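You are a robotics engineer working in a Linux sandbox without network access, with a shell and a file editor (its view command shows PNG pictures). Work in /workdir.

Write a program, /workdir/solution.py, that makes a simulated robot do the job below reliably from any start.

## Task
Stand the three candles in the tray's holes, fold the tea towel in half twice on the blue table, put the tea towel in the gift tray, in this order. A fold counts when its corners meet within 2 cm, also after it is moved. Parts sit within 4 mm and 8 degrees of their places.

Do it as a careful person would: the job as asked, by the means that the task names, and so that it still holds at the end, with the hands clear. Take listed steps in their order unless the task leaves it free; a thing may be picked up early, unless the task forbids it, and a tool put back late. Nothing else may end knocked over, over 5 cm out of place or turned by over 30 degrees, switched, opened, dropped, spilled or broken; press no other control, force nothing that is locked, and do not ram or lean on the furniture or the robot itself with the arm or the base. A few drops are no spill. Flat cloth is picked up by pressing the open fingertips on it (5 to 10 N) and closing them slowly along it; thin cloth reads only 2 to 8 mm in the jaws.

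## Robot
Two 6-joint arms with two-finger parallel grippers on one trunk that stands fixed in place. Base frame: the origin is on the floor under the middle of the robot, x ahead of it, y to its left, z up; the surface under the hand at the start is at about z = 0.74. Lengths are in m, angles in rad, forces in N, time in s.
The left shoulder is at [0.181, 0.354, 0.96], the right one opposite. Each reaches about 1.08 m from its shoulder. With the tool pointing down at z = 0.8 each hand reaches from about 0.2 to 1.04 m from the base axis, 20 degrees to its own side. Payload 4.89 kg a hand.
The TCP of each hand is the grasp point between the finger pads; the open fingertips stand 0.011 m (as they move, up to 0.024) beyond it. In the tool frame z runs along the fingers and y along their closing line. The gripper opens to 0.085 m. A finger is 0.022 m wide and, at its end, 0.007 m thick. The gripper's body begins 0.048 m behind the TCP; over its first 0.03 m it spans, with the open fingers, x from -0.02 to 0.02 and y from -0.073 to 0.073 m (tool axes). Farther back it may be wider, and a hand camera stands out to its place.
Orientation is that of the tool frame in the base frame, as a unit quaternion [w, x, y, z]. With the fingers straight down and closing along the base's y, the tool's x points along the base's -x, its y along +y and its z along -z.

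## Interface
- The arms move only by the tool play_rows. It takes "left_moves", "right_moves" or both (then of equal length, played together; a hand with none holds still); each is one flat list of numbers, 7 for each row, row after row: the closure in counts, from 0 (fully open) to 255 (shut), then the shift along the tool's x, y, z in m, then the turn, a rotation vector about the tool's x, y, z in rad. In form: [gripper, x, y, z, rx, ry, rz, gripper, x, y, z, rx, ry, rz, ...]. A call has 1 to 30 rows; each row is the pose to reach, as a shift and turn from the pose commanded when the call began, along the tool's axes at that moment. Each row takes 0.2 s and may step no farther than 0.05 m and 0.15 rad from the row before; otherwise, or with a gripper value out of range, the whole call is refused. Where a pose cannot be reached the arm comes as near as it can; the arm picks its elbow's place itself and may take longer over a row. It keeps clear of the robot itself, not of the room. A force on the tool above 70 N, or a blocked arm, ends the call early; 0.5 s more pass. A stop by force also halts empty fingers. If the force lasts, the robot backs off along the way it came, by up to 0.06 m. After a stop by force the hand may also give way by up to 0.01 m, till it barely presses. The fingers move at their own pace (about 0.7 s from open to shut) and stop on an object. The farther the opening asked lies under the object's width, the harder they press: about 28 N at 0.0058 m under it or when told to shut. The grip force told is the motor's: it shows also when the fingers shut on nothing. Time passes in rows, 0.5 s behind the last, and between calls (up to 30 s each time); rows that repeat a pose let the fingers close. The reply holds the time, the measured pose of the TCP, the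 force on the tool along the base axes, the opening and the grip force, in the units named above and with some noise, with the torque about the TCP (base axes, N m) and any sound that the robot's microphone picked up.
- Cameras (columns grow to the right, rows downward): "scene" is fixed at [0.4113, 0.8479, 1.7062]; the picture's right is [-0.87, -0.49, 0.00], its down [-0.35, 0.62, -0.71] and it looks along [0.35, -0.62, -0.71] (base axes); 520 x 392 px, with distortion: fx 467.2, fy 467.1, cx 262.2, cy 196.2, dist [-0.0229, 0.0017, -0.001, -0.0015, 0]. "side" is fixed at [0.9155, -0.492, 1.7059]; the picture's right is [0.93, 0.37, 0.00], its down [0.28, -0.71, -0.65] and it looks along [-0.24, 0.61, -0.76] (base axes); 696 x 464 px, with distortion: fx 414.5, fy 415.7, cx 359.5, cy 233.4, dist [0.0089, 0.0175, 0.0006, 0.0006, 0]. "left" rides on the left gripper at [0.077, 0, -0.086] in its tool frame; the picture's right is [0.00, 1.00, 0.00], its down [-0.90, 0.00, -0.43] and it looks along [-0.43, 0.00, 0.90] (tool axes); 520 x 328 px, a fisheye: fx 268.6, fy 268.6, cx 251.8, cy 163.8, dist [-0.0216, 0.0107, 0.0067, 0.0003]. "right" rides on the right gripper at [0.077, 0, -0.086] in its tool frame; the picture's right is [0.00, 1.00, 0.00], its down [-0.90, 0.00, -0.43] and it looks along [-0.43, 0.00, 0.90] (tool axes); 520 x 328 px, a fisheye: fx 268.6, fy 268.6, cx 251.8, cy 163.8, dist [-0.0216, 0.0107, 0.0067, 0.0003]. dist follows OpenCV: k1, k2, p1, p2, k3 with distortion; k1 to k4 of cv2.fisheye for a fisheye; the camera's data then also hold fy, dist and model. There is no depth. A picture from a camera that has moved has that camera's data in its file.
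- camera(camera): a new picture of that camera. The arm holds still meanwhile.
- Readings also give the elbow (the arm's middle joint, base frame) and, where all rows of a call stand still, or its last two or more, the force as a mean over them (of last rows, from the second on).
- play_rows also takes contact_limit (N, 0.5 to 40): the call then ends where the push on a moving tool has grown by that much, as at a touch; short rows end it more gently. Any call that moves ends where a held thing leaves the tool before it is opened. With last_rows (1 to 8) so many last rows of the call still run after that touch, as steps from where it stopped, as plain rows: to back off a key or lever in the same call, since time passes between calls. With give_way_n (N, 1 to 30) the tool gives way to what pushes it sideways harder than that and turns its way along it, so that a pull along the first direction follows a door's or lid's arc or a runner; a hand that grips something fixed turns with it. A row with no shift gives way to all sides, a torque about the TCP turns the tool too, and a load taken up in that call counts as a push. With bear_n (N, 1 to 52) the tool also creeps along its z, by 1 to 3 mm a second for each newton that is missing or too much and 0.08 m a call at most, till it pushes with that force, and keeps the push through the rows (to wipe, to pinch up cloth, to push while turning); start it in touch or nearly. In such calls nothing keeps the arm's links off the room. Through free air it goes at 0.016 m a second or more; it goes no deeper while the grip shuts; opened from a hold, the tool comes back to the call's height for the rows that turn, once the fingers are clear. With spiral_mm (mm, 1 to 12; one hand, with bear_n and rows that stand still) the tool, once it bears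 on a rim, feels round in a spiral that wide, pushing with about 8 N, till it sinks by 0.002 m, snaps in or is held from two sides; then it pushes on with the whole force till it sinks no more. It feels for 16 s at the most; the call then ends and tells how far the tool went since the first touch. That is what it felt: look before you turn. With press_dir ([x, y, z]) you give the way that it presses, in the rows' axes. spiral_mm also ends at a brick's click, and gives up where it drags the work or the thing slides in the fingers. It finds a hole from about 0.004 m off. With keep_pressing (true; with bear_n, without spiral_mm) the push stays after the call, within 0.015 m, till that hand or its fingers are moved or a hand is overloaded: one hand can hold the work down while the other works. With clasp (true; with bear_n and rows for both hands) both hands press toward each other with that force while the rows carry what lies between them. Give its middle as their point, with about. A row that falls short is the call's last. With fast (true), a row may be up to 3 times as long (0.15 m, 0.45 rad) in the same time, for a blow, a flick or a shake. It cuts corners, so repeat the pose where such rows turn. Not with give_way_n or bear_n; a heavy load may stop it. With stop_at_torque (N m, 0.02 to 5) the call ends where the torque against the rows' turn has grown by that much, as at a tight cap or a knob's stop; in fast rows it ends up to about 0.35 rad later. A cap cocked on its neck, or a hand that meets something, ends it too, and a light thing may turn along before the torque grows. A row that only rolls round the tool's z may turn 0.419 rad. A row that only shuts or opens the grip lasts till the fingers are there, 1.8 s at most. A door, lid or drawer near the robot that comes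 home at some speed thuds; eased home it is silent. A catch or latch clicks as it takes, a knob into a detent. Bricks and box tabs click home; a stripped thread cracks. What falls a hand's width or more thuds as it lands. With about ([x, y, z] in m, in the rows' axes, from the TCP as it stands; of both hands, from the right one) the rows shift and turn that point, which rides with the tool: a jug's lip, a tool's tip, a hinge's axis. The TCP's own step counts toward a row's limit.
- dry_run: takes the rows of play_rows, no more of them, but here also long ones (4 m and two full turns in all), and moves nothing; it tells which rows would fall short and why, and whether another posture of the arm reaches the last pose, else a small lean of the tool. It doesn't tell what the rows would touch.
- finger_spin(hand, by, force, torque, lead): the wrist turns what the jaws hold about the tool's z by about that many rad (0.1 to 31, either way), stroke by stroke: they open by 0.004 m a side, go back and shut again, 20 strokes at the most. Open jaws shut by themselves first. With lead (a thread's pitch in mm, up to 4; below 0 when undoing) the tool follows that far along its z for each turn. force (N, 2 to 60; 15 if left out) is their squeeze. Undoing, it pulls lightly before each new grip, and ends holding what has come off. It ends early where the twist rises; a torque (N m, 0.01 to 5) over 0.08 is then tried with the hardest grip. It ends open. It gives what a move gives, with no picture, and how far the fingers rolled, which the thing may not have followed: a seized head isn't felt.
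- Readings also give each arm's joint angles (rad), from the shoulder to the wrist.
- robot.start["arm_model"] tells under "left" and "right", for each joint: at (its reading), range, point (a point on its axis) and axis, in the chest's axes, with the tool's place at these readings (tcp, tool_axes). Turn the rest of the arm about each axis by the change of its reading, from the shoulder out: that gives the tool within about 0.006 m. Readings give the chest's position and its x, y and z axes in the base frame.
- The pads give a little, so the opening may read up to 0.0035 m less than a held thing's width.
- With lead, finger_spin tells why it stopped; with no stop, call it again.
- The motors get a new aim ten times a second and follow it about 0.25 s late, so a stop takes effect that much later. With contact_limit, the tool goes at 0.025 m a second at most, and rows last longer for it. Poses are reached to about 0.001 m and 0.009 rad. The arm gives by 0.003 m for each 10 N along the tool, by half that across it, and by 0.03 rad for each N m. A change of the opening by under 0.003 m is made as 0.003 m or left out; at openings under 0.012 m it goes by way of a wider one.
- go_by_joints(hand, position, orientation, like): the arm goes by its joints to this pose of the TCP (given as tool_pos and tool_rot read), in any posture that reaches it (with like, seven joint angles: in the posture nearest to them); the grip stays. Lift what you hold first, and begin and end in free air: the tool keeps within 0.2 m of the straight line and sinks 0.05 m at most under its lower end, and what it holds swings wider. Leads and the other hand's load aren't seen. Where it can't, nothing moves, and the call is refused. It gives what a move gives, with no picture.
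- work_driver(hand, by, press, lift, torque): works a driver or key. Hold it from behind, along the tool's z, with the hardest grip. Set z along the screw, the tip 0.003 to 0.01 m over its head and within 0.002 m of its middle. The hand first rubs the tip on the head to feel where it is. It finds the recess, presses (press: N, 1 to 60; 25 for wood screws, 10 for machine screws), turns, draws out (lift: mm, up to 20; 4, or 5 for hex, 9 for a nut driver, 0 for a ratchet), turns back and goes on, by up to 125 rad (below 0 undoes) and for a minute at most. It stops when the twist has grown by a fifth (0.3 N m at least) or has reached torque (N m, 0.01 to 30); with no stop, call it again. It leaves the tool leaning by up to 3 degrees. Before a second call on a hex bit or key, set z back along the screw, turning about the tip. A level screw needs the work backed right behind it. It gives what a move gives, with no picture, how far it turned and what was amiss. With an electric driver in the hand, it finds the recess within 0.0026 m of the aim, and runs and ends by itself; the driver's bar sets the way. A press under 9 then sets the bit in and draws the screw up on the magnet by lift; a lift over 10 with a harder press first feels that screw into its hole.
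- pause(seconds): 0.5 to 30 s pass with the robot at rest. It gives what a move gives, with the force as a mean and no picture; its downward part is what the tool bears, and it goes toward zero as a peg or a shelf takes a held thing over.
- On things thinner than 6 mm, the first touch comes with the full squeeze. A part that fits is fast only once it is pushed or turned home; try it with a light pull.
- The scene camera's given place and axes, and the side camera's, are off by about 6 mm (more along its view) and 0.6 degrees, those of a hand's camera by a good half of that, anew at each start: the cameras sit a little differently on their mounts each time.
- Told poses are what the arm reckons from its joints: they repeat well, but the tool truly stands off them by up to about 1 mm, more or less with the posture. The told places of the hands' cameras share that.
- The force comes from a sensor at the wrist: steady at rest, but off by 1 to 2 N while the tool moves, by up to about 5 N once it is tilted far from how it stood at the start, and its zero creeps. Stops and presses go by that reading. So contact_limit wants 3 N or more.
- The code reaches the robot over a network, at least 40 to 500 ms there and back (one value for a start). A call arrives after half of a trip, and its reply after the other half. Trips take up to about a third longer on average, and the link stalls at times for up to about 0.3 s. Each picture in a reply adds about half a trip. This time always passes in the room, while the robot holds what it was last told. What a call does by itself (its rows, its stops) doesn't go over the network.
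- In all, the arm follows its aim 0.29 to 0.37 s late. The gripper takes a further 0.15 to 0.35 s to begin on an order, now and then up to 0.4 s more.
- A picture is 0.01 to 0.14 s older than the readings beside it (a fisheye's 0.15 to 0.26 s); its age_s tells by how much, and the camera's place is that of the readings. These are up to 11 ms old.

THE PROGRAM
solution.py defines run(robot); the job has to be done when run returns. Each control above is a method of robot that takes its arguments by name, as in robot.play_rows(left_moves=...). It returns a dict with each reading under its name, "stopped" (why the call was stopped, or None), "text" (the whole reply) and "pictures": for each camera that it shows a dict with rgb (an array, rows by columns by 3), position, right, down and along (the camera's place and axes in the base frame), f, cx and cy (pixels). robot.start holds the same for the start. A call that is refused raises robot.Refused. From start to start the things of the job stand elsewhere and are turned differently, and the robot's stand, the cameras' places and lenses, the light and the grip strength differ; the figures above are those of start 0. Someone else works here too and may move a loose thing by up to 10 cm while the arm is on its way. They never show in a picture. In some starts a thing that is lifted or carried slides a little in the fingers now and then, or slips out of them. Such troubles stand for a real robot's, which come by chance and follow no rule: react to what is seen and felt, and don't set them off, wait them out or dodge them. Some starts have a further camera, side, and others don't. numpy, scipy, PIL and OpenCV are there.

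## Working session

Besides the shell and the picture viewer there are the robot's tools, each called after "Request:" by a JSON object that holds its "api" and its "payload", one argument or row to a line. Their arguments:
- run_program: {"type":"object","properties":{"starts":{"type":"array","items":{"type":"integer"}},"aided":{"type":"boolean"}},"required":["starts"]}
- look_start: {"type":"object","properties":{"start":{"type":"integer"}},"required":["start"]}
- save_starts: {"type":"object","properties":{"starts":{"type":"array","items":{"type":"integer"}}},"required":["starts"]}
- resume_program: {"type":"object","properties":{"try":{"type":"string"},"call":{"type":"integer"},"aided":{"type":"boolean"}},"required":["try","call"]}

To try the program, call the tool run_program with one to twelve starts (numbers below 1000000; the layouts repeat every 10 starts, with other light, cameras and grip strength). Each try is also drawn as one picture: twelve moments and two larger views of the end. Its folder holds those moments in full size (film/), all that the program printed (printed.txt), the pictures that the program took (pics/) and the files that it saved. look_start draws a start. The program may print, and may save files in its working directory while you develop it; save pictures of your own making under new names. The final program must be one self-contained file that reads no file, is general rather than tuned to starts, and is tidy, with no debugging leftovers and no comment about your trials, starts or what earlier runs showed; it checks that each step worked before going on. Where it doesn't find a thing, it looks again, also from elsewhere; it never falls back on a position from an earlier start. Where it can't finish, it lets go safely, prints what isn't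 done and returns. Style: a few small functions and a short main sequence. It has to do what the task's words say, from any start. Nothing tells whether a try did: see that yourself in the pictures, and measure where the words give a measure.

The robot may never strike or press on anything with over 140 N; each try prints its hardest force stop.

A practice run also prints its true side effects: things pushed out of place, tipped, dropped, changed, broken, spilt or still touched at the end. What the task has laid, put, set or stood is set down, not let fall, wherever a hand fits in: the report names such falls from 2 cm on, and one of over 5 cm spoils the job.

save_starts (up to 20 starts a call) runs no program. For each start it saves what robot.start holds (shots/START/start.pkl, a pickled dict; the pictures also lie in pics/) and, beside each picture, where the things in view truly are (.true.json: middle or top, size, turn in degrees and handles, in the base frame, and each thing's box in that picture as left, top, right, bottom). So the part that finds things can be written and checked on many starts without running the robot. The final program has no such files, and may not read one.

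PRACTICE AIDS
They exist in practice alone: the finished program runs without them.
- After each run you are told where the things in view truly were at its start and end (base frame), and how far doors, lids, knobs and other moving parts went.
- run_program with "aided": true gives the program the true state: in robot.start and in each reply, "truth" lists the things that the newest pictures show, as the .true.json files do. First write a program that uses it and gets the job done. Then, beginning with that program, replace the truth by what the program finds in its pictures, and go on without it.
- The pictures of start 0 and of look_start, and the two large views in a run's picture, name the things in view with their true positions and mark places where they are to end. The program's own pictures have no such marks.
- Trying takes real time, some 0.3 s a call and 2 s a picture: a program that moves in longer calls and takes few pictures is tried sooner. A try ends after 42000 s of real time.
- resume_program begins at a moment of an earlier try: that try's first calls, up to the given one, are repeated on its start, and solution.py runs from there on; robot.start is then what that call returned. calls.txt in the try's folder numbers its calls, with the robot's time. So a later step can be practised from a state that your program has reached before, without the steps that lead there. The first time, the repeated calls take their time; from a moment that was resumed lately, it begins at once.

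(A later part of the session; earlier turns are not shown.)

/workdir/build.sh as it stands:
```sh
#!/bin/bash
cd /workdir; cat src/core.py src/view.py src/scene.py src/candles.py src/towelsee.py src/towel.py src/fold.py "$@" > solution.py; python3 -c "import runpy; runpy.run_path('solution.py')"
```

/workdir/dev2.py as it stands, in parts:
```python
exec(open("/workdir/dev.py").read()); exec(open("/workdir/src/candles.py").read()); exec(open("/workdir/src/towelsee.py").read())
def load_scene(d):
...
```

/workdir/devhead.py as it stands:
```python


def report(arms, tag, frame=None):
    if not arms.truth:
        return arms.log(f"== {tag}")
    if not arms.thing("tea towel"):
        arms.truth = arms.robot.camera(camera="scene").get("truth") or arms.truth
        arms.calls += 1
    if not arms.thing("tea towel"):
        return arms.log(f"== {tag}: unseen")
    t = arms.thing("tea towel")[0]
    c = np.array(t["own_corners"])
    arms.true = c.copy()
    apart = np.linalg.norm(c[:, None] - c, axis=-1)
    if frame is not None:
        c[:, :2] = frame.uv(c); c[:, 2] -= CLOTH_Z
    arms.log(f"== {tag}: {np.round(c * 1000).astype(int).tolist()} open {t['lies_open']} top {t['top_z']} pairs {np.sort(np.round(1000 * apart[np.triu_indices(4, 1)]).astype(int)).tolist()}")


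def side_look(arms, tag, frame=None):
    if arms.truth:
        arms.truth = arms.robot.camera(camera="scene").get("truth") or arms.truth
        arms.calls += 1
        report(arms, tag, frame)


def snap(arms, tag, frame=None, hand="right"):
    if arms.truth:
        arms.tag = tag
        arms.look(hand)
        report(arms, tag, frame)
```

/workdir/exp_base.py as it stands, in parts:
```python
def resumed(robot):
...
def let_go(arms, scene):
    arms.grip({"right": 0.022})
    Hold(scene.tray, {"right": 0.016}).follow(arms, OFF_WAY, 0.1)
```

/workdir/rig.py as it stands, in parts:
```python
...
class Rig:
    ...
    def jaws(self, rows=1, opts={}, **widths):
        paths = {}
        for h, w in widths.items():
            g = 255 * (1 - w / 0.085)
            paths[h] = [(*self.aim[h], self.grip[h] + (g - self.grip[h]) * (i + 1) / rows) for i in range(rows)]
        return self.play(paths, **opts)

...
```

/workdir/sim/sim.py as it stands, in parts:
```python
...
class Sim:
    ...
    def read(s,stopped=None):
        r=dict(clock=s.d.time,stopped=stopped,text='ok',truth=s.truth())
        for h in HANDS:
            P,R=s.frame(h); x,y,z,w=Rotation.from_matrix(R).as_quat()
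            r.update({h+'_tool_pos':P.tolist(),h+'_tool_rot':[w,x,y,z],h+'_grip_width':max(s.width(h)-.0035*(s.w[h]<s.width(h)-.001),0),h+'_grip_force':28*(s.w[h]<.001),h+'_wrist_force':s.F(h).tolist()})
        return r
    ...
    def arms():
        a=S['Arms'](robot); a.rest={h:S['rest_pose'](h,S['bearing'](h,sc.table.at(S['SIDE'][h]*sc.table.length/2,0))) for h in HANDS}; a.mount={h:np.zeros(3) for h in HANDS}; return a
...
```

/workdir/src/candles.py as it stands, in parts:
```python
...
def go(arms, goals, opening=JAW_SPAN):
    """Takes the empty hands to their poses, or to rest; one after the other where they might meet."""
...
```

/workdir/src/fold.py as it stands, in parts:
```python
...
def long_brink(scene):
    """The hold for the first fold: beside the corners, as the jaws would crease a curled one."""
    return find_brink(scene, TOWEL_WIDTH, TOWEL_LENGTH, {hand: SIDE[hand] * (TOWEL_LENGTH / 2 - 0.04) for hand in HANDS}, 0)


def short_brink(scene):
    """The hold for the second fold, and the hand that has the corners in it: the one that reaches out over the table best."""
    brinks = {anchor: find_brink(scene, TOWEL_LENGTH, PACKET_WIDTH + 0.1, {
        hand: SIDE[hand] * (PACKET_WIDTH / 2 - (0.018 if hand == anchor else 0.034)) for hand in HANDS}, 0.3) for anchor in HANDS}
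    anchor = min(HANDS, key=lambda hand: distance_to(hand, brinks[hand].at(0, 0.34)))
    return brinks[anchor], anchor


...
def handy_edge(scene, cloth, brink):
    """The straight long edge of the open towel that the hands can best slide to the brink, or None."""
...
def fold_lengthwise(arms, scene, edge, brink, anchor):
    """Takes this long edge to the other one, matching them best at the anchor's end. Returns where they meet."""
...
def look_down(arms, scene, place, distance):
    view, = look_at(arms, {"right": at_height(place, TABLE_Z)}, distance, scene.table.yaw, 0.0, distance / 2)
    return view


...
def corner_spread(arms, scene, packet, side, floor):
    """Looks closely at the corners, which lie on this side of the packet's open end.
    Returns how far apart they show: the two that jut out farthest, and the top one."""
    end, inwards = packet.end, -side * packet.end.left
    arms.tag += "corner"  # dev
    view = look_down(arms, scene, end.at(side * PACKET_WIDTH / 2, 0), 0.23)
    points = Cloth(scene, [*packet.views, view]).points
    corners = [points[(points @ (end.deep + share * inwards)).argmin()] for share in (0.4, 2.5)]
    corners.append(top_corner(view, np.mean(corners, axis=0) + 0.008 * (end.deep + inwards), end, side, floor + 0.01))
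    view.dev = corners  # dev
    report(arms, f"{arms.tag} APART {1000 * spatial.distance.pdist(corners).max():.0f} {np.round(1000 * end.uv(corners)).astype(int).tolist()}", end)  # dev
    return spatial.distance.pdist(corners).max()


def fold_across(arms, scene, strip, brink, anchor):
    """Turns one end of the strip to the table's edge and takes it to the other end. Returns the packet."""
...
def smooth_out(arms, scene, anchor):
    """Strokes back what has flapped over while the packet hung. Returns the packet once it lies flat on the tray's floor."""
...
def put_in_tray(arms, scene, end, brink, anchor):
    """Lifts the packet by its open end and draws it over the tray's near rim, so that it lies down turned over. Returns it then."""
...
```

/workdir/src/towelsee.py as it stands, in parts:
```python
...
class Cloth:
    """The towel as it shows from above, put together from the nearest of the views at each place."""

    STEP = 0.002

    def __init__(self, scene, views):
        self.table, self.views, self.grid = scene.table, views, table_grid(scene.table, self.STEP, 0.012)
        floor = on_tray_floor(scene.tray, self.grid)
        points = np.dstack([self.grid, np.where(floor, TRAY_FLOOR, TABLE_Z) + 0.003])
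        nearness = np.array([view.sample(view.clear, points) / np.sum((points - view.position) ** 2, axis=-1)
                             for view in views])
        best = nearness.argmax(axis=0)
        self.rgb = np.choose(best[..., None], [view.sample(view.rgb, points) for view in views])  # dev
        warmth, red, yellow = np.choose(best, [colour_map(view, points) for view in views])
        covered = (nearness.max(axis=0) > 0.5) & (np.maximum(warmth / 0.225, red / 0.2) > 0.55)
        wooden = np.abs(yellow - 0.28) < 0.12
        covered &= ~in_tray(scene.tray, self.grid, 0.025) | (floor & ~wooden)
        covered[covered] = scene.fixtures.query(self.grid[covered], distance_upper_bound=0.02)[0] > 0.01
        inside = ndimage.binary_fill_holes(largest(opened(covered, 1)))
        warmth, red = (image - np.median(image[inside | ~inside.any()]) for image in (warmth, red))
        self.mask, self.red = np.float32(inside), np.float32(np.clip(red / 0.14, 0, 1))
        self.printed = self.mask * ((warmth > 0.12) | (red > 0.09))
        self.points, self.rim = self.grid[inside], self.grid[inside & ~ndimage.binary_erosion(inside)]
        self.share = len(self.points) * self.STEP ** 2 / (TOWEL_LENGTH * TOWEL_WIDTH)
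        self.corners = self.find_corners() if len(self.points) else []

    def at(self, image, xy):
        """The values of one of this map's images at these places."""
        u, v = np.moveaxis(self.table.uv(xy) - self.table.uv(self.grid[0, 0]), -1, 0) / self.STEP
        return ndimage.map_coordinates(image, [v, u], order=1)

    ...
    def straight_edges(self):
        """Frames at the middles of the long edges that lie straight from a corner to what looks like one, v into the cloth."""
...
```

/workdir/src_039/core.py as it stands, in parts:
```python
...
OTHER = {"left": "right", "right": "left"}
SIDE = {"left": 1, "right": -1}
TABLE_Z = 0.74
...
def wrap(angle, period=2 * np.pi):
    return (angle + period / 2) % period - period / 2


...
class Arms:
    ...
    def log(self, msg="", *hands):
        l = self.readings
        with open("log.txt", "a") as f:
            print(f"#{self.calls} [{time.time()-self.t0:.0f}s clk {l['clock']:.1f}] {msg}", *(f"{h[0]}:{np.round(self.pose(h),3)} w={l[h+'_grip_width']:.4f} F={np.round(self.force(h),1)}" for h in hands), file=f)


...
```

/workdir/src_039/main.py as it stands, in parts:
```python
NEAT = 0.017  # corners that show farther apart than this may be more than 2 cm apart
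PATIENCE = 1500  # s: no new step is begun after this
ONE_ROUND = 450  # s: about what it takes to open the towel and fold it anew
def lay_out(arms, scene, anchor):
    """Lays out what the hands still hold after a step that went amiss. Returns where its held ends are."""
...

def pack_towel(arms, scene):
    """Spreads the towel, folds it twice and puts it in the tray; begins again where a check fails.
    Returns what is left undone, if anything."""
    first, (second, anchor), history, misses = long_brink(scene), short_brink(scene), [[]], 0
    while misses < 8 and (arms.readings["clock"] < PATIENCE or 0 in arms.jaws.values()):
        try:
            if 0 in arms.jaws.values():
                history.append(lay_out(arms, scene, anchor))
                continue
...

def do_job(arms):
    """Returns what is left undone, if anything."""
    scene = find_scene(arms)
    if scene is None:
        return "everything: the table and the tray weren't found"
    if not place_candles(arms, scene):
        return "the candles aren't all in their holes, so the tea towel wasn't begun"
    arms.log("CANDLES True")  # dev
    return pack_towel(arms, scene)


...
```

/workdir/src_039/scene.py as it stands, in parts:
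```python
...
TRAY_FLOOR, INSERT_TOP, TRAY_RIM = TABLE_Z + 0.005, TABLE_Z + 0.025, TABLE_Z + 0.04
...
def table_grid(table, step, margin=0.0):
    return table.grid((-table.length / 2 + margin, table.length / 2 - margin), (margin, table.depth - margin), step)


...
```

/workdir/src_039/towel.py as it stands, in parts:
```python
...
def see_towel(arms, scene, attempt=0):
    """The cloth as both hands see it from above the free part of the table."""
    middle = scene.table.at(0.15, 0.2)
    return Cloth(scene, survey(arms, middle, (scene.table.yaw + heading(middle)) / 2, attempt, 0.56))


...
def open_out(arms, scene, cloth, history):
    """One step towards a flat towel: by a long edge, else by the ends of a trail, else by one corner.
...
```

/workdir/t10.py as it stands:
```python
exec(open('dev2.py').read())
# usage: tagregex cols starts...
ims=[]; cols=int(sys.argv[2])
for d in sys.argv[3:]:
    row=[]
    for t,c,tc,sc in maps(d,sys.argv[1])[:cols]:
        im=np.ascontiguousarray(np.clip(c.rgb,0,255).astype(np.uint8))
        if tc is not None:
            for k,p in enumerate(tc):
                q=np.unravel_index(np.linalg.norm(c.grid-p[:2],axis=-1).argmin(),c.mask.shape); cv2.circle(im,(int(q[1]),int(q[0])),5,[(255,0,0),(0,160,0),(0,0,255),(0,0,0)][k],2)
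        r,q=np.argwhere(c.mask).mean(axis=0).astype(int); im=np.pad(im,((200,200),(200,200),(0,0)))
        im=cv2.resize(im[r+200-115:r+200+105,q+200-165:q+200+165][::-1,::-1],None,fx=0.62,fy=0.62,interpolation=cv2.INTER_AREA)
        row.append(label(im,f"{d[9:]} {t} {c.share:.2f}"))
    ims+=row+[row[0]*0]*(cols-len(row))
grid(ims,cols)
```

```bash
cd /workdir && cat mock6.py; echo ------; cat mock7.py; echo -----; cat exp_base.py; echo ----; cat exp_r18.py; ls; ls runs | tail -30
```

```text
import sys, os, re, time, numpy as np
sys.path.insert(0,'/workdir')
import mock
from mock import D, Mock
def direct(d):
    os.chdir('/workdir'); S={}; exec(open('solution.py').read(),S)
    M=[(c,tc) for t,c,tc,sc in D['maps'](d,'s0$')]; sc=D['load_scene'](d)
    os.makedirs('/tmp/mock'+d,exist_ok=True); os.chdir('/tmp/mock'+d)
    for f in os.listdir('.'): os.remove(f)
    robot=Mock(S,M); arms=S['Arms'](robot)
    arms.rest={h:S['rest_pose'](h,S['bearing'](h,sc.table.at(S['SIDE'][h]*sc.table.length/2,0))) for h in S['HANDS']}
    arms.mount={h:np.zeros(3) for h in S['HANDS']}
    scene=S['Scene'](sc.table,sc.tray); scene.fixtures=sc.fixtures; F=S['Frame']; T=scene.table
    real=S['sight_edge']; spans=[0.47]
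    def fake(views,guess,w,a):
        real(views,guess,w,a); return F(guess.origin,guess.deep),(spans.pop(0) if spans else w)
    S['sight_edge']=fake; S['mend_brink']=lambda *a:None; S['sight_holes']=lambda *a:[]
    real_nip=S['nip']; notes=[]
    def nip(arms,b):
        real_nip(arms,b); notes.append('nip'+str([round(abs(float(arms.aim[h][5])),1) for h in b.spots])); arms.readings['right_grip_width']=0.005
    S['nip']=nip
    real_w=S['withdraw']
    def wd(arms,hold,v,h):
        notes.append('down v %.2f '%T.uv(hold.origin)[1]+str([round(abs(float(arms.aim[k][5])),1) for k in hold.spots])+' wz %.3f'%(arms.aim['right'][2]-0.242*S['axes'](arms.aim['right'])[2,2])); real_w(arms,hold,v,h)
    S['withdraw']=wd
    real_cs,real_sp=S['check_strip'],S['see_packet']
    def cs(arms,scene,tail):
        try: real_cs(arms,scene,tail)
        except S['Amiss']: pass
        return tail
    class Fake:
        points=sc.tray.at(np.zeros(3),np.full(3,-0.2))
    def sp(arms,scene,f,v):
        try: real_sp(arms,scene,f,v)
        except S['Amiss']: pass
        return Fake
    S['check_strip']=cs; S['see_packet']=sp; S['near_edge']=lambda c,g,w:g; S['corner_spread']=lambda *a:0.01
    t=time.process_time()
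    first=S['long_brink'](scene); t1=time.process_time(); second,anchor=S['short_brink'](scene); t2=time.process_time()
    print(d,'first u %.2f second u %.2f'%(T.uv(first.origin)[0],T.uv(second.origin)[0]),anchor,'far',[round(float(b.farthest(*S['folding_way'](L)[-2])),3) for b,L in ((first,.354),(second,.494))],'cpu %.1f %.1f'%(t1-t,t2-t1))
    edge=F(first.at(0.05,0.1),S['towards'](first.yaw+0.3))
    strip=S['fold_lengthwise'](arms,scene,edge,first,S['OTHER'][anchor]); c1=robot.clock
    end=S['fold_across'](arms,scene,strip,second,anchor); c2=robot.clock
    S['put_in_tray'](arms,scene,end,second,anchor)
    print('   bad',robot.bad,'gap',round(float(robot.gap),2),'clock',round(c1),round(c2),round(robot.clock),'cpu',round(time.process_time()-t),notes)
    # recoveries
    robot.gap=9; spans[:]=[0.177,0.195]
    try: S['fold_across'](arms,scene,strip,second,anchor)
    except S['Amiss']: a=S['lay_out'](arms,scene,anchor)
    S['pinch'](arms,{h:S['crease_grip'](h,strip.at(S['SIDE'][h]*0.22,0.055),strip.left) for h in S['HANDS']}); b=S['lay_out'](arms,scene,anchor)
    spans[:]=[0.49,0,0]
    try: S['fold_lengthwise'](arms,scene,edge,first,S['OTHER'][anchor])
    except S['Amiss']: c=S['lay_out'](arms,scene,anchor)
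    print('   recover bad',robot.bad,'gap',round(float(robot.gap),2),len(a),len(b),len(c))
for d in sys.argv[1:]: direct(d)
------
import sys, os, re, time, numpy as np
sys.path.insert(0,'/workdir')
from mock import D, Mock
def direct(d):
    os.chdir('/workdir'); S={}; exec(open('solution.py').read(),S)
    M=[(c,tc) for t,c,tc,sc in D['maps'](d,r's\d+$')]; sc=D['load_scene'](d)
    os.makedirs('/tmp/mock'+d,exist_ok=True); os.chdir('/tmp/mock'+d)
    for f in os.listdir('.'): os.remove(f)
    robot=Mock(S,M); arms=S['Arms'](robot)
    arms.rest={h:S['rest_pose'](h,S['bearing'](h,sc.table.at(S['SIDE'][h]*sc.table.length/2,0))) for h in S['HANDS']}
    arms.mount={h:np.zeros(3) for h in S['HANDS']}
    scene=S['Scene'](sc.table,sc.tray); scene.fixtures=sc.fixtures
    history=[[]]; t=time.process_time(); cl=[]
    for c,tc in M[:12]:
        arms.true=np.array(tc); c0=robot.clock
        try: history.append(S['open_out'](arms,scene,c,history))
        except S['Amiss']: history.append([])
        cl.append(round(robot.clock-c0))
    print(d,[len(h) for h in history],'bad',robot.bad,'gap',round(float(robot.gap),2),cl,'cpu',round(time.process_time()-t))
for d in sys.argv[1:]: direct(d)
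-----


def resumed(robot):
    robot.start = {**robot.pause(seconds=0.5), "pictures": {}}
    arms = Arms(robot)
    p = list(SCENES.values())[0]
    table = Frame(*p["table"][:2]); table.length, table.depth = p["table"][2:]
    scene = Scene(table, Frame(*p["tray"]))
    scene.fixtures = spatial.KDTree(np.array(p["back"] + [(9, 9)]))
    arms.rest = {hand: rest_pose(hand, bearing(hand, table.at(SIDE[hand] * table.length / 2, 0))) for hand in HANDS}
    pickle.dump(dict(table=vars(scene.table), tray=vars(scene.tray), back=np.array(p["back"])), open("scene.pkl", "wb"))
    return arms, scene


def at_tray(scene, u, v, height, lean=-0.1):
    return Hold(scene.tray, {"right": u}).poses(v, height, lean)["right"]


def top(arms, scene):
    arms.tag = "tray"
    try:
        see_packet(arms, scene, scene.tray, -0.2)
    except Amiss:
        arms.log("amiss")


def tip(arms, scene, u, v, height, yaw=np.pi / 2, tilt=0.0, roll=0.1):
    return tip_pose(scene.tray.at(u, v), height, scene.tray.yaw + yaw, tilt, roll)


def let_go(arms, scene):
    arms.grip({"right": 0.022})
    Hold(scene.tray, {"right": 0.016}).follow(arms, OFF_WAY, 0.1)
----


def run(robot):
    arms, scene = resumed(robot)
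    let_go(arms, scene)
    yaw = np.radians(28)
    at = lambda u, v, h: tip(arms, scene, u, v, h, yaw, 0, 0)
    H = 0.017
    arms.move({"right": [at(0.065, -0.145, 0.08), at(0.065, -0.145, 0.05)]}, jaws={"right": 0})
    arms.move({"right": [at(0.065, -0.145, H), at(-0.075, -0.075, H), at(-0.075, -0.075, 0.07)]}, 0.15)
    top(arms, scene)
brief.py
build.sh
dev.py
dev2.py
devhead.py
exp.py
exp_013.py
exp_017.py
exp_030.py
exp_base.py
exp_m.py
exp_probe.py
exp_r1.py
exp_r10.py
exp_r11.py
exp_r12.py
exp_r13.py
exp_r14.py
exp_r15.py
exp_r16.py
exp_r17.py
exp_r18.py
exp_r2.py
exp_r3.py
exp_r4.py
exp_r5.py
exp_r6.py
exp_r7.py
exp_r8.py
exp_r9.py
fold2.py
kin_check.py
lg.sh
mkscenes.py
mock.py
mock2.py
mock3.py
mock4.py
mock5.py
mock6.py
mock7.py
mont.py
old
pics
rig.py
runs
scenes.py
shots
sim
solution.py
src
src_011
src_013
src_017
src_024
src_029
src_030
src_034
src_035
src_036
src_039
st.py
stages.py
start0
t1.py
t10.py
t11.py
t12.py
t13.py
t14.py
t15.py
t16.py
t17.py
t18.py
t19.py
t2.py
t20.py
t21.py
t22.py
t23.py
t24.py
t25.py
t26.py
t27.py
t28.py
t29.py
t3.py
t30.py
t31.py
t32.py
t33.py
t34.py
t35.py
t36.py
t37.py
t38.py
t39.py
t4.py
t40.py
t41.py
t42.py
t43.py
t44.py
t45.py
t46.py
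t47.py
t48.py
t5.py
t50.py
t51.py
t52.py
t53.py
t54.py
t55.py
t56.py
t57.py
t58.py
t59.py
t6.py
t60.py
t61.py
t62.py
t63.py
t64.py
t7.py
t8.py
t9.py
036_start162
036_start163
036_start164
036_start165
036_start166
036_start167
036_start168
036_start169
036_start170
036_start171
037_start127
038_start127
039_start180
039_start181
039_start182
039_start183
039_start184
039_start185
039_start186
039_start187
039_start188
039_start189
039_start191
039_start201
040_start189
041_start189
042_start189
043_start189
044_start189
045_start189
```

```bash
cd /workdir && python3 - <<'EOF'
s=open('src/main.py').read()
a=s.index('def pack_towel'); b=s.index('def do_job')
new='''def fold_and_pack(arms, scene, edge, brinks):
    """Folds the open towel twice and puts it in the tray. Returns how far apart its corners showed at the most."""
    def check(packet, side, floor):
        apart = corner_spread(arms, scene, packet, side, floor)
        if arms.truth and apart < 0.03:  # dev
            return apart  # dev
        if apart > NEAT and arms.readings["clock"] < PATIENCE - ONE_ROUND:
            raise Amiss
        return apart

    first, second, anchor = brinks
    strip = fold_lengthwise(arms, scene, edge, first, OTHER[anchor])
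    packet = fold_across(arms, scene, strip, second, anchor)
    on_table = check(packet, SIDE[anchor], TABLE_Z)
    packet = put_in_tray(arms, scene, packet.end, second, anchor)
    return max(on_table, check(packet, -SIDE[anchor], TRAY_FLOOR))


def pack_towel(arms, scene):
    """Spreads the towel, folds it twice and puts it in the tray; begins again where a check fails.
    Returns what is left undone, if anything."""
    first, _, anchor = brinks = long_brink(scene), *short_brink(scene)
    history, misses = [[]], 0
    while misses < 8 and (arms.readings["clock"] < PATIENCE or 0 in arms.jaws.values()):
        try:
            if 0 in arms.jaws.values():
                history.append(lay_out(arms, scene, anchor))
                continue
            arms.tag = f"s{len(history) - 1}"  # dev
            cloth = see_towel(arms, scene, misses)
            report(arms, arms.tag)  # dev
            arms.log(f"share {cloth.share:.2f} corners {[round(float(k.likeness), 2) for k in cloth.corners]} straight {[round(np.degrees(wrap(e.yaw - first.yaw))) for e in cloth.straight_edges()]}")  # dev
            if history[-1] and (edge := handy_edge(scene, cloth, first)):
                arms.log(f"!FOLD anchor {anchor}")  # dev
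                apart = fold_and_pack(arms, scene, edge, brinks)
                arms.log(f"PACKED {1000 * apart:.0f}")  # dev
                if arms.truth:  # dev
                    raise Amiss  # dev
                return f"the tea towel is in the tray, but its corners were about {1000 * apart:.0f} mm apart" if apart > NEAT else None
            history.append(open_out(arms, scene, cloth, history))
            misses = 0
        except Amiss:
            arms.log("AMISS " + " < ".join(f"{f.name}:{f.lineno}" for f in traceback.extract_tb(sys.exc_info()[2])[:0:-1]))  # dev
            history.append([])
            misses += 1
    return "the tea towel isn't folded twice and in the tray"


'''
open('src/main.py','w').write(s[:a]+new+s[b:])
EOF
./build.sh src/main.py devhead.py && python3 - <<'EOF'
s=open('/workdir/mock6.py').read()
a=s.index("    real_cs,real_sp"); b=s.index("    t=time.process_time()")
new='''    real_cs,RP=S['check_strip'],S['Packet']
    def cs(arms,scene,tail):
        try: real_cs(arms,scene,tail)
        except S['Amiss']: pass
        return tail
    class Fake:
        points=sc.tray.at(np.zeros(3),np.full(3,-0.2)); flaps=[[],[],[0.01,0.02,0.03],[-0.05,-0.04,-0.03]]
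        def __init__(s,arms,scene,guess):
            s.views=[S['look_down'](arms,scene,guess.at(0,0.123),0.36)]; s.end=F(guess.origin,guess.deep)
        def flapped(s): return np.array(Fake.flaps.pop() if Fake.flaps else [])
    def spread(arms,scene,packet,side,floor):
        S['look_down'](arms,scene,packet.end.at(side*0.088,0),0.23); notes.append('look tilt %.2f z %.2f'%(arms.aim['right'][4],arms.aim['right'][2])); return 0.01
    S['check_strip']=cs; S['Packet']=Fake; S['near_edge']=lambda c,g,w:g; S['corner_spread']=spread
'''
s=s[:a]+new+s[b:]
a=s.index("    strip=S['fold_lengthwise']"); b=s.index("    print('   bad'")
s=s[:a]+'''    c1=c2=0; S['fold_and_pack'](arms,scene,edge,(first,second,anchor)); strip=F(first.at(0,0.1),first.deep)
'''+s[b:]
open('/workdir/mock6.py','w').write(s)
EOF
cd /workdir; for i in 0 1 2 3 4 6 7 8; do (python3 mock6.py 030_start12$i > /tmp/m6_$i.txt 2>&1 &) ; done; sleep 100; cat /tmp/m6_*.txt; nproc
```

```text
030_start120 first u 0.08 second u -0.02 left far [0.296, 0.412] cpu 0.1 0.6
   bad 0 gap 0.02 clock 0 0 147 cpu 2 ['nip[0.9, 0.9]', 'down v 0.12 [0.8, 0.8] wz 0.945', 'nip[0.9, 0.9]', 'down v 0.25 [0.8, 0.8] wz 0.943', 'look tilt 0.59 z 0.89', 'nip[0.9]', 'look tilt 0.29 z 0.89']
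   recover bad 0 gap 0.02 1 2 2
030_start121 first u 0.18 second u 0.20 right far [0.266, 0.267] cpu 0.2 0.6
   bad 0 gap 0.13 clock 0 0 164 cpu 3 ['nip[0.9, 0.9]', 'down v 0.09 [0.8, 0.8] wz 0.945', 'nip[0.9, 0.9]', 'down v 0.10 [0.8, 0.8] wz 0.943', 'look tilt -0.12 z 0.88', 'nip[0.9]', 'look tilt -0.12 z 0.88']
REACH right [ 0.4  -0.33  0.84  0.79  0.   -0.63] -0.004
   recover bad 1 gap 0.13 1 2 2
030_start122 first u 0.08 second u 0.02 left far [0.296, 0.412] cpu 0.1 0.3
   bad 0 gap 0.05 clock 0 0 148 cpu 2 ['nip[0.9, 0.9]', 'down v 0.12 [0.8, 0.8] wz 0.945', 'nip[0.9, 0.9]', 'down v 0.25 [0.8, 0.8] wz 0.943', 'look tilt 0.24 z 0.89', 'nip[0.9]', 'look tilt 0.04 z 0.88']
   recover bad 0 gap 0.05 1 2 2
030_start123 first u 0.28 second u -0.02 left far [0.296, 0.412] cpu 0.1 0.4
   bad 0 gap 0.04 clock 0 0 151 cpu 2 ['nip[0.9, 0.9]', 'down v 0.12 [0.8, 0.8] wz 0.945', 'nip[0.9, 0.9]', 'down v 0.25 [0.8, 0.8] wz 0.943', 'look tilt 0.34 z 0.89', 'nip[0.9]', 'look tilt 0.09 z 0.89']
   recover bad 0 gap 0.04 1 2 2
030_start124 first u 0.10 second u 0.04 right far [0.296, 0.412] cpu 0.1 0.4
   bad 0 gap 0.02 clock 0 0 147 cpu 2 ['nip[0.9, 0.9]', 'down v 0.12 [0.8, 0.8] wz 0.945', 'nip[0.9, 0.9]', 'down v 0.25 [0.8, 0.8] wz 0.943', 'look tilt 0.24 z 0.89', 'nip[0.9]', 'look tilt 0.29 z 0.89']
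   recover bad 0 gap 0.02 1 2 2
030_start125 first u 0.08 second u 0.02 left far [0.296, 0.412] cpu 0.1 0.4
   bad 0 gap 0.05 clock 42 93 133 cpu 3 ['nip[0.9, 0.9]', 'down v 0.12 [0.8, 0.8] wz 0.945', 'nip[0.9, 0.9]', 'down v 0.25 [0.8, 0.8] wz 0.943', 'nip[0.9]']
   recover bad 0 gap 0.05 1 2 2
030_start126 first u 0.12 second u 0.12 left far [0.296, 0.412] cpu 0.1 0.2
   bad 0 gap 0.05 clock 0 0 148 cpu 2 ['nip[0.9, 0.9]', 'down v 0.12 [0.8, 0.8] wz 0.945', 'nip[0.9, 0.9]', 'down v 0.25 [0.8, 0.8] wz 0.943', 'look tilt 0.19 z 0.89', 'nip[0.9]', 'look tilt -0.01 z 0.88']
   recover bad 0 gap 0.05 1 2 2
030_start127 first u 0.08 second u 0.08 right far [0.296, 0.412] cpu 0.1 0.3
   bad 0 gap 0.04 clock 0 0 148 cpu 2 ['nip[0.9, 0.9]', 'down v 0.12 [0.8, 0.8] wz 0.945', 'nip[0.9, 0.9]', 'down v 0.25 [0.8, 0.8] wz 0.943', 'look tilt 0.09 z 0.89', 'nip[0.9]', 'look tilt 0.14 z 0.89']
   recover bad 0 gap 0.04 1 2 2
030_start128 first u 0.08 second u -0.02 left far [0.296, 0.412] cpu 0.1 0.4
   bad 0 gap 0.02 clock 0 0 151 cpu 2 ['nip[0.9, 0.9]', 'down v 0.12 [0.8, 0.8] wz 0.945', 'nip[0.9, 0.9]', 'down v 0.25 [0.8, 0.8] wz 0.943', 'look tilt 0.49 z 0.89', 'nip[0.9]', 'look tilt 0.24 z 0.89']
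   recover bad 0 gap 0.02 1 2 2
030_start129 first u 0.28 second u -0.02 left far [0.296, 0.412] cpu 0.1 0.5
   bad 0 gap 0.04 clock 43 98 137 cpu 3 ['nip[0.9, 0.9]', 'down v 0.12 [0.8, 0.8] wz 0.945', 'nip[0.9, 0.9]', 'down v 0.25 [0.8, 0.8] wz 0.943', 'nip[0.9]']
   recover bad 0 gap 0.04 1 2 2
2
```

```bash
cd /workdir && sed -i 's|view, = look_at(arms, {"right": at_height(place, TABLE_Z)}, distance, scene.table.yaw, 0.0, distance / 2)|view, = look_at(arms, {nearer_hand(place): at_height(place, TABLE_Z)}, distance, scene.table.yaw, 0.0, distance / 2)|' src/fold.py && grep -n "nearer_hand(place)" src/fold.py && ./build.sh src/main.py devhead.py && sed -i "s|notes.append('look tilt %.2f z %.2f'%(arms.aim\['right'\]\[4\],arms.aim\['right'\]\[2\]))|h=S['nearer_hand'](packet.end.at(side*0.088,0)); notes.append('look %s tilt %.2f z %.2f'%(h,arms.aim[h][4],arms.aim[h][2]))|" mock6.py && python3 mock6.py 030_start120 030_start121 030_start123 030_start124 030_start127 030_start128 && cat > exp_r19.py <<'EOF'


def run(robot):
    arms, scene = resumed(robot)
    let_go(arms, scene)
    try:
        anchor = short_brink(scene)[1]
        packet = smooth_out(arms, scene, anchor)
        apart = corner_spread(arms, scene, packet, -SIDE[anchor], TRAY_FLOOR)
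        arms.log(f"apart {apart}")
    except Amiss:
        arms.log("AMISS " + " < ".join(f"{f.name}:{f.lineno}" for f in traceback.extract_tb(sys.exc_info()[2])[:0:-1]))
    go(arms, {})
EOF
cat scenes.py | cut -c1-200; ./build.sh scenes.py devhead.py exp_base.py exp_r19.py
```

```text
318:    view, = look_at(arms, {nearer_hand(place): at_height(place, TABLE_Z)}, distance, scene.table.yaw, 0.0, distance / 2)
030_start120 first u 0.08 second u -0.02 left far [0.296, 0.412] cpu 0.1 0.4
   bad 0 gap 0.02 clock 0 0 146 cpu 2 ['nip[0.9, 0.9]', 'down v 0.12 [0.8, 0.8] wz 0.945', 'nip[0.9, 0.9]', 'down v 0.25 [0.8, 0.8] wz 0.943', 'look left tilt 0.04 z 0.88', 'nip[0.9]', 'look right tilt 0.29 z 0.89']
   recover bad 0 gap 0.02 1 2 2
030_start121 first u 0.18 second u 0.20 right far [0.266, 0.267] cpu 0.1 0.5
   bad 0 gap 0.13 clock 0 0 164 cpu 2 ['nip[0.9, 0.9]', 'down v 0.09 [0.8, 0.8] wz 0.945', 'nip[0.9, 0.9]', 'down v 0.10 [0.8, 0.8] wz 0.943', 'look right tilt -0.12 z 0.88', 'nip[0.9]', 'look right tilt -0.12 z 0.88']
REACH right [ 0.4  -0.33  0.84  0.79  0.   -0.63] -0.004
   recover bad 1 gap 0.13 1 2 2
030_start123 first u 0.28 second u -0.02 left far [0.296, 0.412] cpu 0.1 0.4
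   bad 0 gap 0.04 clock 0 0 150 cpu 2 ['nip[0.9, 0.9]', 'down v 0.12 [0.8, 0.8] wz 0.945', 'nip[0.9, 0.9]', 'down v 0.25 [0.8, 0.8] wz 0.943', 'look left tilt -0.07 z 0.88', 'nip[0.9]', 'look right tilt 0.09 z 0.89']
   recover bad 0 gap 0.04 1 2 2
030_start124 first u 0.10 second u 0.04 right far [0.296, 0.412] cpu 0.0 0.3
   bad 0 gap 0.02 clock 0 0 149 cpu 2 ['nip[0.9, 0.9]', 'down v 0.12 [0.8, 0.8] wz 0.945', 'nip[0.9, 0.9]', 'down v 0.25 [0.8, 0.8] wz 0.943', 'look right tilt 0.24 z 0.89', 'nip[0.9]', 'look right tilt 0.29 z 0.89']
   recover bad 0 gap 0.02 1 2 2
030_start127 first u 0.08 second u 0.08 right far [0.296, 0.412] cpu 0.0 0.2
   bad 0 gap 0.04 clock 0 0 150 cpu 2 ['nip[0.9, 0.9]', 'down v 0.12 [0.8, 0.8] wz 0.945', 'nip[0.9, 0.9]', 'down v 0.25 [0.8, 0.8] wz 0.943', 'look right tilt 0.09 z 0.89', 'nip[0.9]', 'look right tilt 0.14 z 0.89']
   recover bad 0 gap 0.04 1 2 2
030_start128 first u 0.08 second u -0.02 left far [0.296, 0.412] cpu 0.1 0.3
   bad 0 gap 0.02 clock 0 0 150 cpu 2 ['nip[0.9, 0.9]', 'down v 0.12 [0.8, 0.8] wz 0.945', 'nip[0.9, 0.9]', 'down v 0.25 [0.8, 0.8] wz 0.943', 'look left tilt 0.04 z 0.88', 'nip[0.9]', 'look right tilt 0.24 z 0.89']
   recover bad 0 gap 0.02 1 2 2
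SCENES = {'039_start189:170': {'table': [[0.585, 0.0725], [1.0, 0.0], 1.2949998378753662, 0.7049999237060547], 'tray': [[0.955, -0.267], [1.0, -0.0]], 'back': [[1.155, -0.345], [1.16, -0.35], [1.16, -
```

Request:
{"api": "resume_program", "payload": {
  "try": "039_start189",
  "call": 170,
  "aided": true
}}

```text
start 189: the program ran to its end; ended at 381 s after 12 calls; force stops 0; side effects: none; picture: runs/046_start189/film.png
truly, at the start (base frame, m): amber candle middle [0.64, 0.277, 0.775], turned 176.0 degrees; amber candle middle [1.047, 0.446, 0.775], turned -91.0 degrees; amber candle middle [0.898, 0.38, 0.775], turned 147.0 degrees; tea towel middle [0.75, 0.089, 0.763], its own corners [[0.891, 0.159, 0.741], [0.775, 0.043, 0.741], [0.642, 0.102, 0.741], [0.65, 0.223, 0.741]], 27% lying open; blue table top [0.93, 0.07, 0.74], turned -90.0 degrees; gift tray top [0.775, -0.265, 0.745], turned -90.0 degrees
truly, at the end (base frame, m): amber candle middle [0.962, -0.339, 0.78], turned 131.0 degrees; amber candle middle [0.962, -0.191, 0.78], turned -136.0 degrees; amber candle middle [0.962, -0.265, 0.78], turned 101.0 degrees; tea towel middle [0.768, -0.257, 0.749], its own corners [[0.888, -0.175, 0.752], [0.884, -0.174, 0.746], [0.884, -0.175, 0.748], [0.895, -0.183, 0.746]], 26% lying open; blue table top [0.93, 0.07, 0.74], turned -90.0 degrees; gift tray top [0.776, -0.264, 0.745], turned -90.0 degrees
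```

```bash
cd /workdir && cat runs/046_start189/log.txt | cut -c1-250; cat t46.py | head -30
```

```text
#4 [46s clk 366.9] == tray: [[-92, 7, 10], [-92, 11, 5], [-92, 11, 7], [-83, 0, 5]] open 0.25 top 0.78 pairs [2, 5, 6, 12, 14, 14]
#4 [46s clk 366.9] PACKET box 256 x 188
#6 [70s clk 372.0] STROKE -1 r:[ 0.873 -0.346  0.826  0.503  0.006 -0.001] w=0.0000 F=[ 0.1 -0.8  0.8]
#8 [77s clk 374.2] == tray: [[-92, 7, 11], [-93, 11, 5], [-92, 11, 7], [-84, 0, 5]] open 0.26 top 0.771 pairs [2, 6, 7, 12, 14, 14]
#8 [77s clk 374.2] PACKET box 259 x 190
#10 [85s clk 377.0] == traycorner APART 19 [[-79, 3], [-92, 14], [-93, 15]]: [[-95, 7, 11], [-95, 11, 5], [-94, 11, 7], [-87, -1, 5]] open 0.26 top 0.771 pairs [2, 6, 7, 12, 14, 14]
#10 [85s clk 377.0] apart 0.018904952287114606
import sys
exec(open('dev2.py').read())
es=views(sys.argv[1]); pat=sys.argv[2]
ims=[label(np.clip(e['view'].rgb,0,255).astype(np.uint8),f"{e['call']} {e['tag']} {e['hand']}") for e in es if re.match(pat,e['tag'] or '')]
grid(ims,int(sys.argv[3]) if len(sys.argv)>3 else 3)
```

```bash
cd /workdir && python3 t46.py 046_start189 'tray' 2 && cat t62.py && cat t64.py
```

```text
import sys,glob
exec(open('dev2.py').read())
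# crops round the true corners in the views with this tag
ims=[]
for d in sys.argv[2:]:
    d,_,k=d.partition(':')
    es=[e for e in views(d) if re.fullmatch(sys.argv[1],e['tag'])]
    for e in es:
        t=[x for x in e['truth'] or [] if x['name']=='tea towel']; v=e['view']
        if not t: continue
        tc=np.array(t[0]['own_corners'])
        near=tc[np.linalg.norm(tc-v.position,axis=1).argmin()]
        x,y=v.pixels(near[None])[0]
        im=cv2.getRectSubPix(np.clip(v.rgb,0,255).astype(np.uint8),(110,90),(float(x),float(y)))
        im=cv2.resize(im,None,fx=2,fy=2,interpolation=cv2.INTER_CUBIC)
        zs=[int(1000*(c[2]-0.741)) for c in tc if np.linalg.norm(c-near)<0.06]
        ims.append(label(im,f"{d[9:]} {e['call']} {e['tag']} {zs}"))
grid(ims,8)
exec(open('dev2.py').read()); exec(open('src/towel.py').read()); exec(open('src/fold.py').read())
import glob,time
ims=[]
class A:
    tag=''
    def log(self,*a): pass
def report(*a): pass
def look_down(arms,scene,place,distance): return arms.views.pop(0)
far,near=sys.argv[1].split(',')
for d in sorted(x[5:] for b in sys.argv[2:] for x in glob.glob(f'runs/{b}_*')):
    if not os.path.exists(f'runs/{d}/scene.pkl'): continue
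    sc=load_scene(d); es=views(d)
    for e0,e in zip(es,es if far==near else es[1:]):
        if e0['tag']!=far or e['tag']!=near: continue
        t=[x for x in e['truth'] or [] if x['name']=='tea towel']
        v=e['view']; arms=A(); arms.views=[e0['view'],v]
        c=Cloth(sc,[e0['view']]); m=c.points.mean(axis=0); tray=in_tray(sc.tray,m)
        guess=Frame(sc.tray.at(0,-0.06),-sc.tray.deep) if tray else Frame(m-0.125*sc.table.deep,sc.table.deep)
        try: p=Packet(arms,sc,guess)
        except Amiss: print(d,'amiss'); continue
        tc=np.array(t[0]['own_corners']) if t else None
        side=np.sign(p.end.uv(tc if t else v.position[None])[:,0].mean()); floor=TRAY_FLOOR if tray else TABLE_Z
        t0=time.process_time(); sp=corner_spread(arms,sc,p,side,floor); t0=time.process_time()-t0
        R=lambda a:np.round(1000*np.array(a)).astype(int).tolist()
        print(d,'flap',len(p.flapped()),'est %.0f'%(1000*sp),'true2D %.0f 3D %.0f'%(1000*spatial.distance.pdist(tc[:,:2]).max(),1000*spatial.distance.pdist(tc).max()) if t else '',R(p.end.uv(v.dev)),R(np.c_[p.end.uv(tc),tc[:,2]-floor]) if t else '','cpu %.1f'%t0)
        F=Frame(np.mean(v.dev,axis=0),-p.end.deep); P=F.grid((-0.05,0.05),(-0.07,0.03),0.0004)[::-1,::-1]; z=floor+0.008
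        im=np.clip(v.sample(v.rgb,at_height(P,z)),0,255).astype(np.uint8).copy(); px=v.pixels(at_height(P,z))
        def at(p): q=np.unravel_index(np.linalg.norm(px-v.pixels(p),axis=-1).argmin(),P.shape[:2]); return int(q[1]),int(q[0])
        for q in tc if t else []: cv2.circle(im,at(q),2,(0,0,255) if q[2]==tc[:,2].max() else (0,0,0),-1)
        for k,q in enumerate(v.dev): cv2.circle(im,at(np.r_[q,floor+(0.01 if k==2 else 0.003)]),5,(255,0,0) if k==2 else (0,160,0),1)
        ims.append(label(im,f'{d[9:]} {1000*sp:.0f}'+(f' / {1000*spatial.distance.pdist(tc).max():.0f}' if t else '')))
grid(ims,6)
```

View /workdir/pics/m.png

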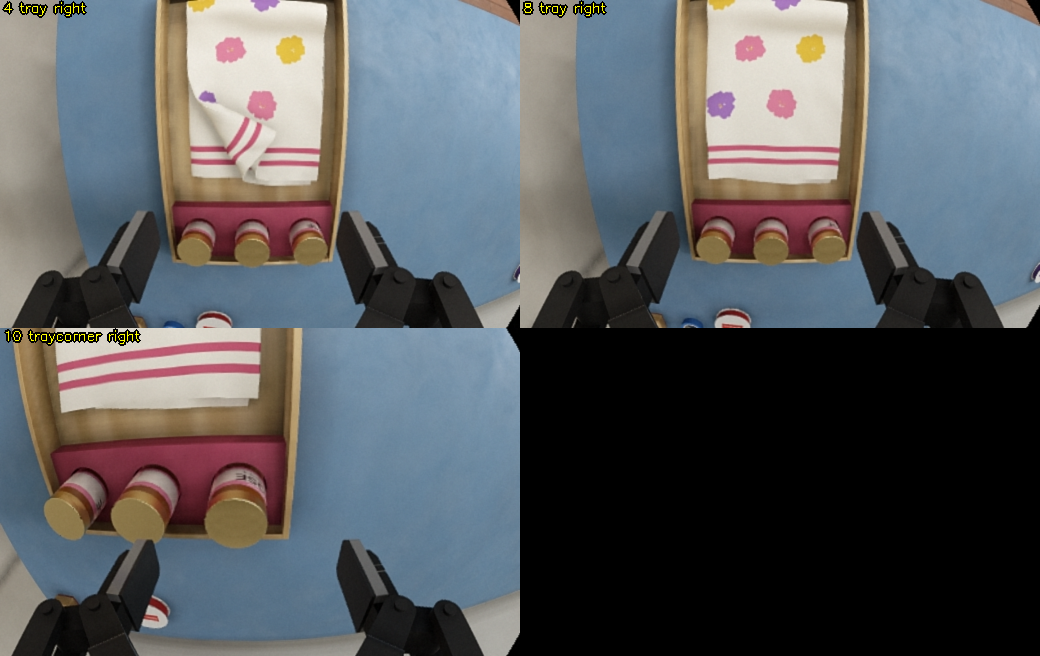

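```bash
cd /workdir && python3 t64.py tray,traycorner 046 && python3 -c "
import cv2; im=cv2.imread('pics/m.png'); cv2.imwrite('pics/m.png',cv2.resize(im[:260,:260],None,fx=3,fy=3))"
```

```text
046_start189 flap 0 est 19 true2D 14 3D 14 [[-79, 3], [-92, 14], [-93, 15]] [[-95, 7, 7], [-95, 11, 1], [-94, 11, 3], [-87, -1, 1]] cpu 0.3
```

View /workdir/pics/m.png

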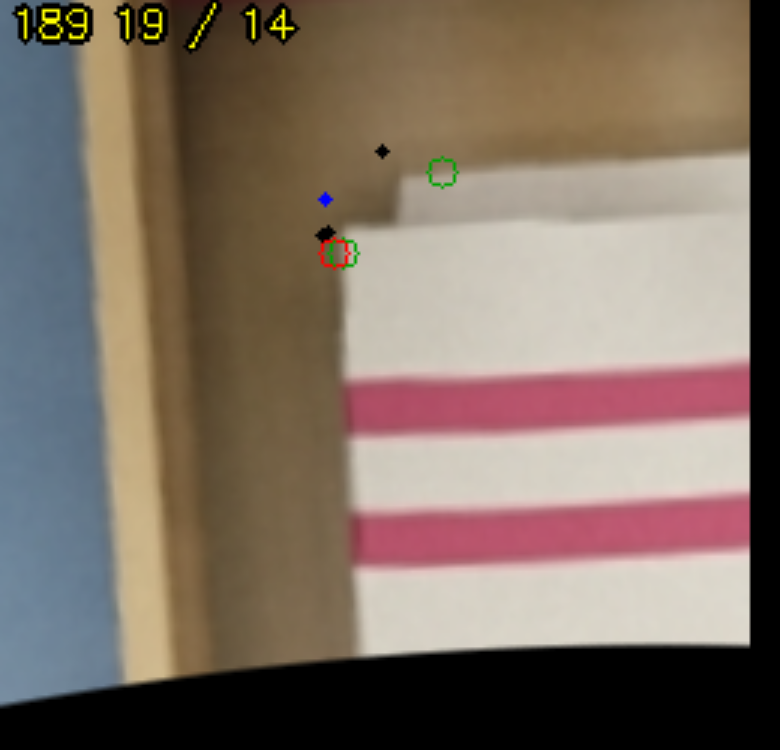

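```bash
cd /workdir && python3 - <<'EOF'
s=open('src/towelsee.py').read()
s=s.replace('''    STEP = 0.002

    def __init__(self, scene, views):
        self.table, self.views, self.grid = scene.table, views, table_grid(scene.table, self.STEP, 0.012)
''','''    def __init__(self, scene, views, step=0.002):
        self.table, self.views, self.step, self.grid = scene.table, views, step, table_grid(scene.table, step, 0.012)
''').replace('self.STEP','self.step')
open('src/towelsee.py','w').write(s)
s=open('src/fold.py').read()
s=s.replace("Cloth(scene, [*packet.views, view]).points","Cloth(scene, [*packet.views, view], 0.001).points")
open('src/fold.py','w').write(s)
EOF
grep -n "STEP" src/*.py dev2.py dev.py t10.py mock*.py | head; head -20 dev2.py; python3 t64.py tray,traycorner 046; python3 t64.py tray,corner 039
```

```text
mock.py:51:        c=s.stages[s.stage][0]; uv=(c.table.uv(xy)-c.table.uv(c.grid[0,0]))/c.STEP
exec(open("/workdir/dev.py").read()); exec(open("/workdir/src/candles.py").read()); exec(open("/workdir/src/towelsee.py").read())
def load_scene(d):
    p=pickle.load(open(f'runs/{d}/scene.pkl','rb'))
    def fr(v):
        f=Frame(v['origin'],v['deep']); f.__dict__.update(v); return f
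    sc=Scene(fr(p['table']),fr(p['tray'])); sc.back=p['back']; sc.fixtures=spatial.KDTree(np.vstack([sc.back,(9,9)])); return sc
def maps(d,pat='.'):
    sc=load_scene(d); es=[e for e in views(d) if e['tag'] and re.match(pat,e['tag'])]; out=[]
    for a,b in zip(es,es[1:]):
        if a['tag']==b['tag'] and a['hand']=='left' and b['hand']=='right':
            c=Cloth(sc,[a['view'],b['view']]); t=[x for e in (a,b) for x in e['truth'] or [] if x['name']=='tea towel']
            out.append((a['tag'],c,np.array(t[-1]['own_corners']) if t else None,sc))
    return out
def draw(c,tc,sc,txt,u0=170):
    im=np.ascontiguousarray(np.clip(c.rgb,0,255).astype(np.uint8))
    if tc is not None:
        for k,p in enumerate(tc):
            q=np.unravel_index(np.linalg.norm(c.grid-p[:2],axis=-1).argmin(),c.mask.shape); cv2.circle(im,(int(q[1]),int(q[0])),4,[(255,0,0),(0,255,0),(0,0,255),(0,0,0)][k],1)
    return label(im[::-1,:u0:-1][40:],txt)
046_start189 flap 0 est 15 true2D 14 3D 14 [[-83, 4], [-92, 12], [-93, 15]] [[-95, 7, 7], [-95, 11, 1], [-94, 11, 3], [-87, -1, 1]] cpu 0.8
039_start180 flap 12 est 6 true2D 7 3D 12 [[-87, 6], [-88, 7], [-89, 11]] [[-87, 9, 11], [-80, 8, 1], [-83, 5, 2], [-83, 3, 3]] cpu 0.8
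039_start181 flap 19 est 38 true2D 94 3D 94 [[73, 3], [92, 36], [77, 3]] [[74, 3, 3], [94, 34, 6], [92, 34, 4], [6, 66, 5]] cpu 0.7
039_start182 flap 11 est 23 true2D 22 3D 26 [[-77, 3], [-90, 21], [-90, 15]] [[-91, 21, 9], [-79, 5, 15], [-85, 20, 22], [-91, 23, 1]] cpu 0.7
039_start184 flap 0 est 11 true2D 10 3D 12 [[-84, 1], [-85, 1], [-80, 11]] [[-85, -1, 4], [-82, 5, 3], [-81, 6, 1], [-76, 4, 11]] cpu 0.7
039_start184 flap 0 est 12 true2D 24 3D 34 [[-84, 1], [-87, 3], [-89, 12]] [[-86, -2, 1], [-76, 19, 25], [-87, 1, 4], [-84, 2, 3]] cpu 0.6
039_start185 flap 11 est 8 true2D 8 3D 13 [[-81, 2], [-85, 6], [-87, 8]] [[-86, 5, 2], [-82, 3, 5], [-83, 11, 12], [-84, 5, 1]] cpu 0.6
039_start186 flap 12 est 6 true2D 6 3D 8 [[86, 4], [90, 8], [91, 7]] [[86, 2, 2], [86, 2, 4], [88, 8, 7], [84, 7, 1]] cpu 0.7
039_start186 flap 11 est 18 true2D 24 3D 24 [[88, 0], [90, 2], [72, 6]] [[84, 9, 1], [65, 7, 6], [88, 3, 7], [89, 7, 3]] cpu 0.7
039_start187 flap 0 est 11 true2D 9 3D 10 [[82, 2], [84, 6], [90, 11]] [[79, 5, 1], [86, 11, 7], [83, 2, 8], [82, 5, 4]] cpu 0.7
039_start187 flap 13 est 11 true2D 7 3D 13 [[85, 1], [89, 9], [90, 10]] [[89, 9, 12], [84, 5, 1], [86, 2, 8], [86, 4, 14]] cpu 0.7
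039_start188 flap 11 est 12 true2D 16 3D 21 [[-82, 1], [-88, 6], [-89, 11]] [[-88, 8, 15], [-74, 16, 1], [-86, 6, 13], [-84, 4, 14]] cpu 0.8
039_start189 flap 10 est 14 true2D 14 3D 14 [[-82, 2], [-91, 10], [-92, 12]] [[-90, 10, 6], [-89, 14, 1], [-89, 14, 3], [-81, 2, 1]] cpu 0.7
039_start189 flap 10 est 11 true2D 10 3D 11 [[-85, 1], [-91, 9], [-93, 9]] [[-89, 4, 2], [-86, 1, 3], [-89, 10, 8], [-85, 7, 1]] cpu 0.7
039_start191 flap 5 est 3 true2D 105 3D 105 [[88, 3], [89, 5], [89, 1]] [[85, 9, 1], [21, 85, 5], [88, 4, 9], [87, 6, 1]] cpu 0.8
039_start201 flap 11 est 14 true2D 14 3D 14 [[85, 0], [87, 3], [92, 13]] [[87, 1, 5], [86, -1, 7], [91, 12, 6], [82, 6, 3]] cpu 0.7
```

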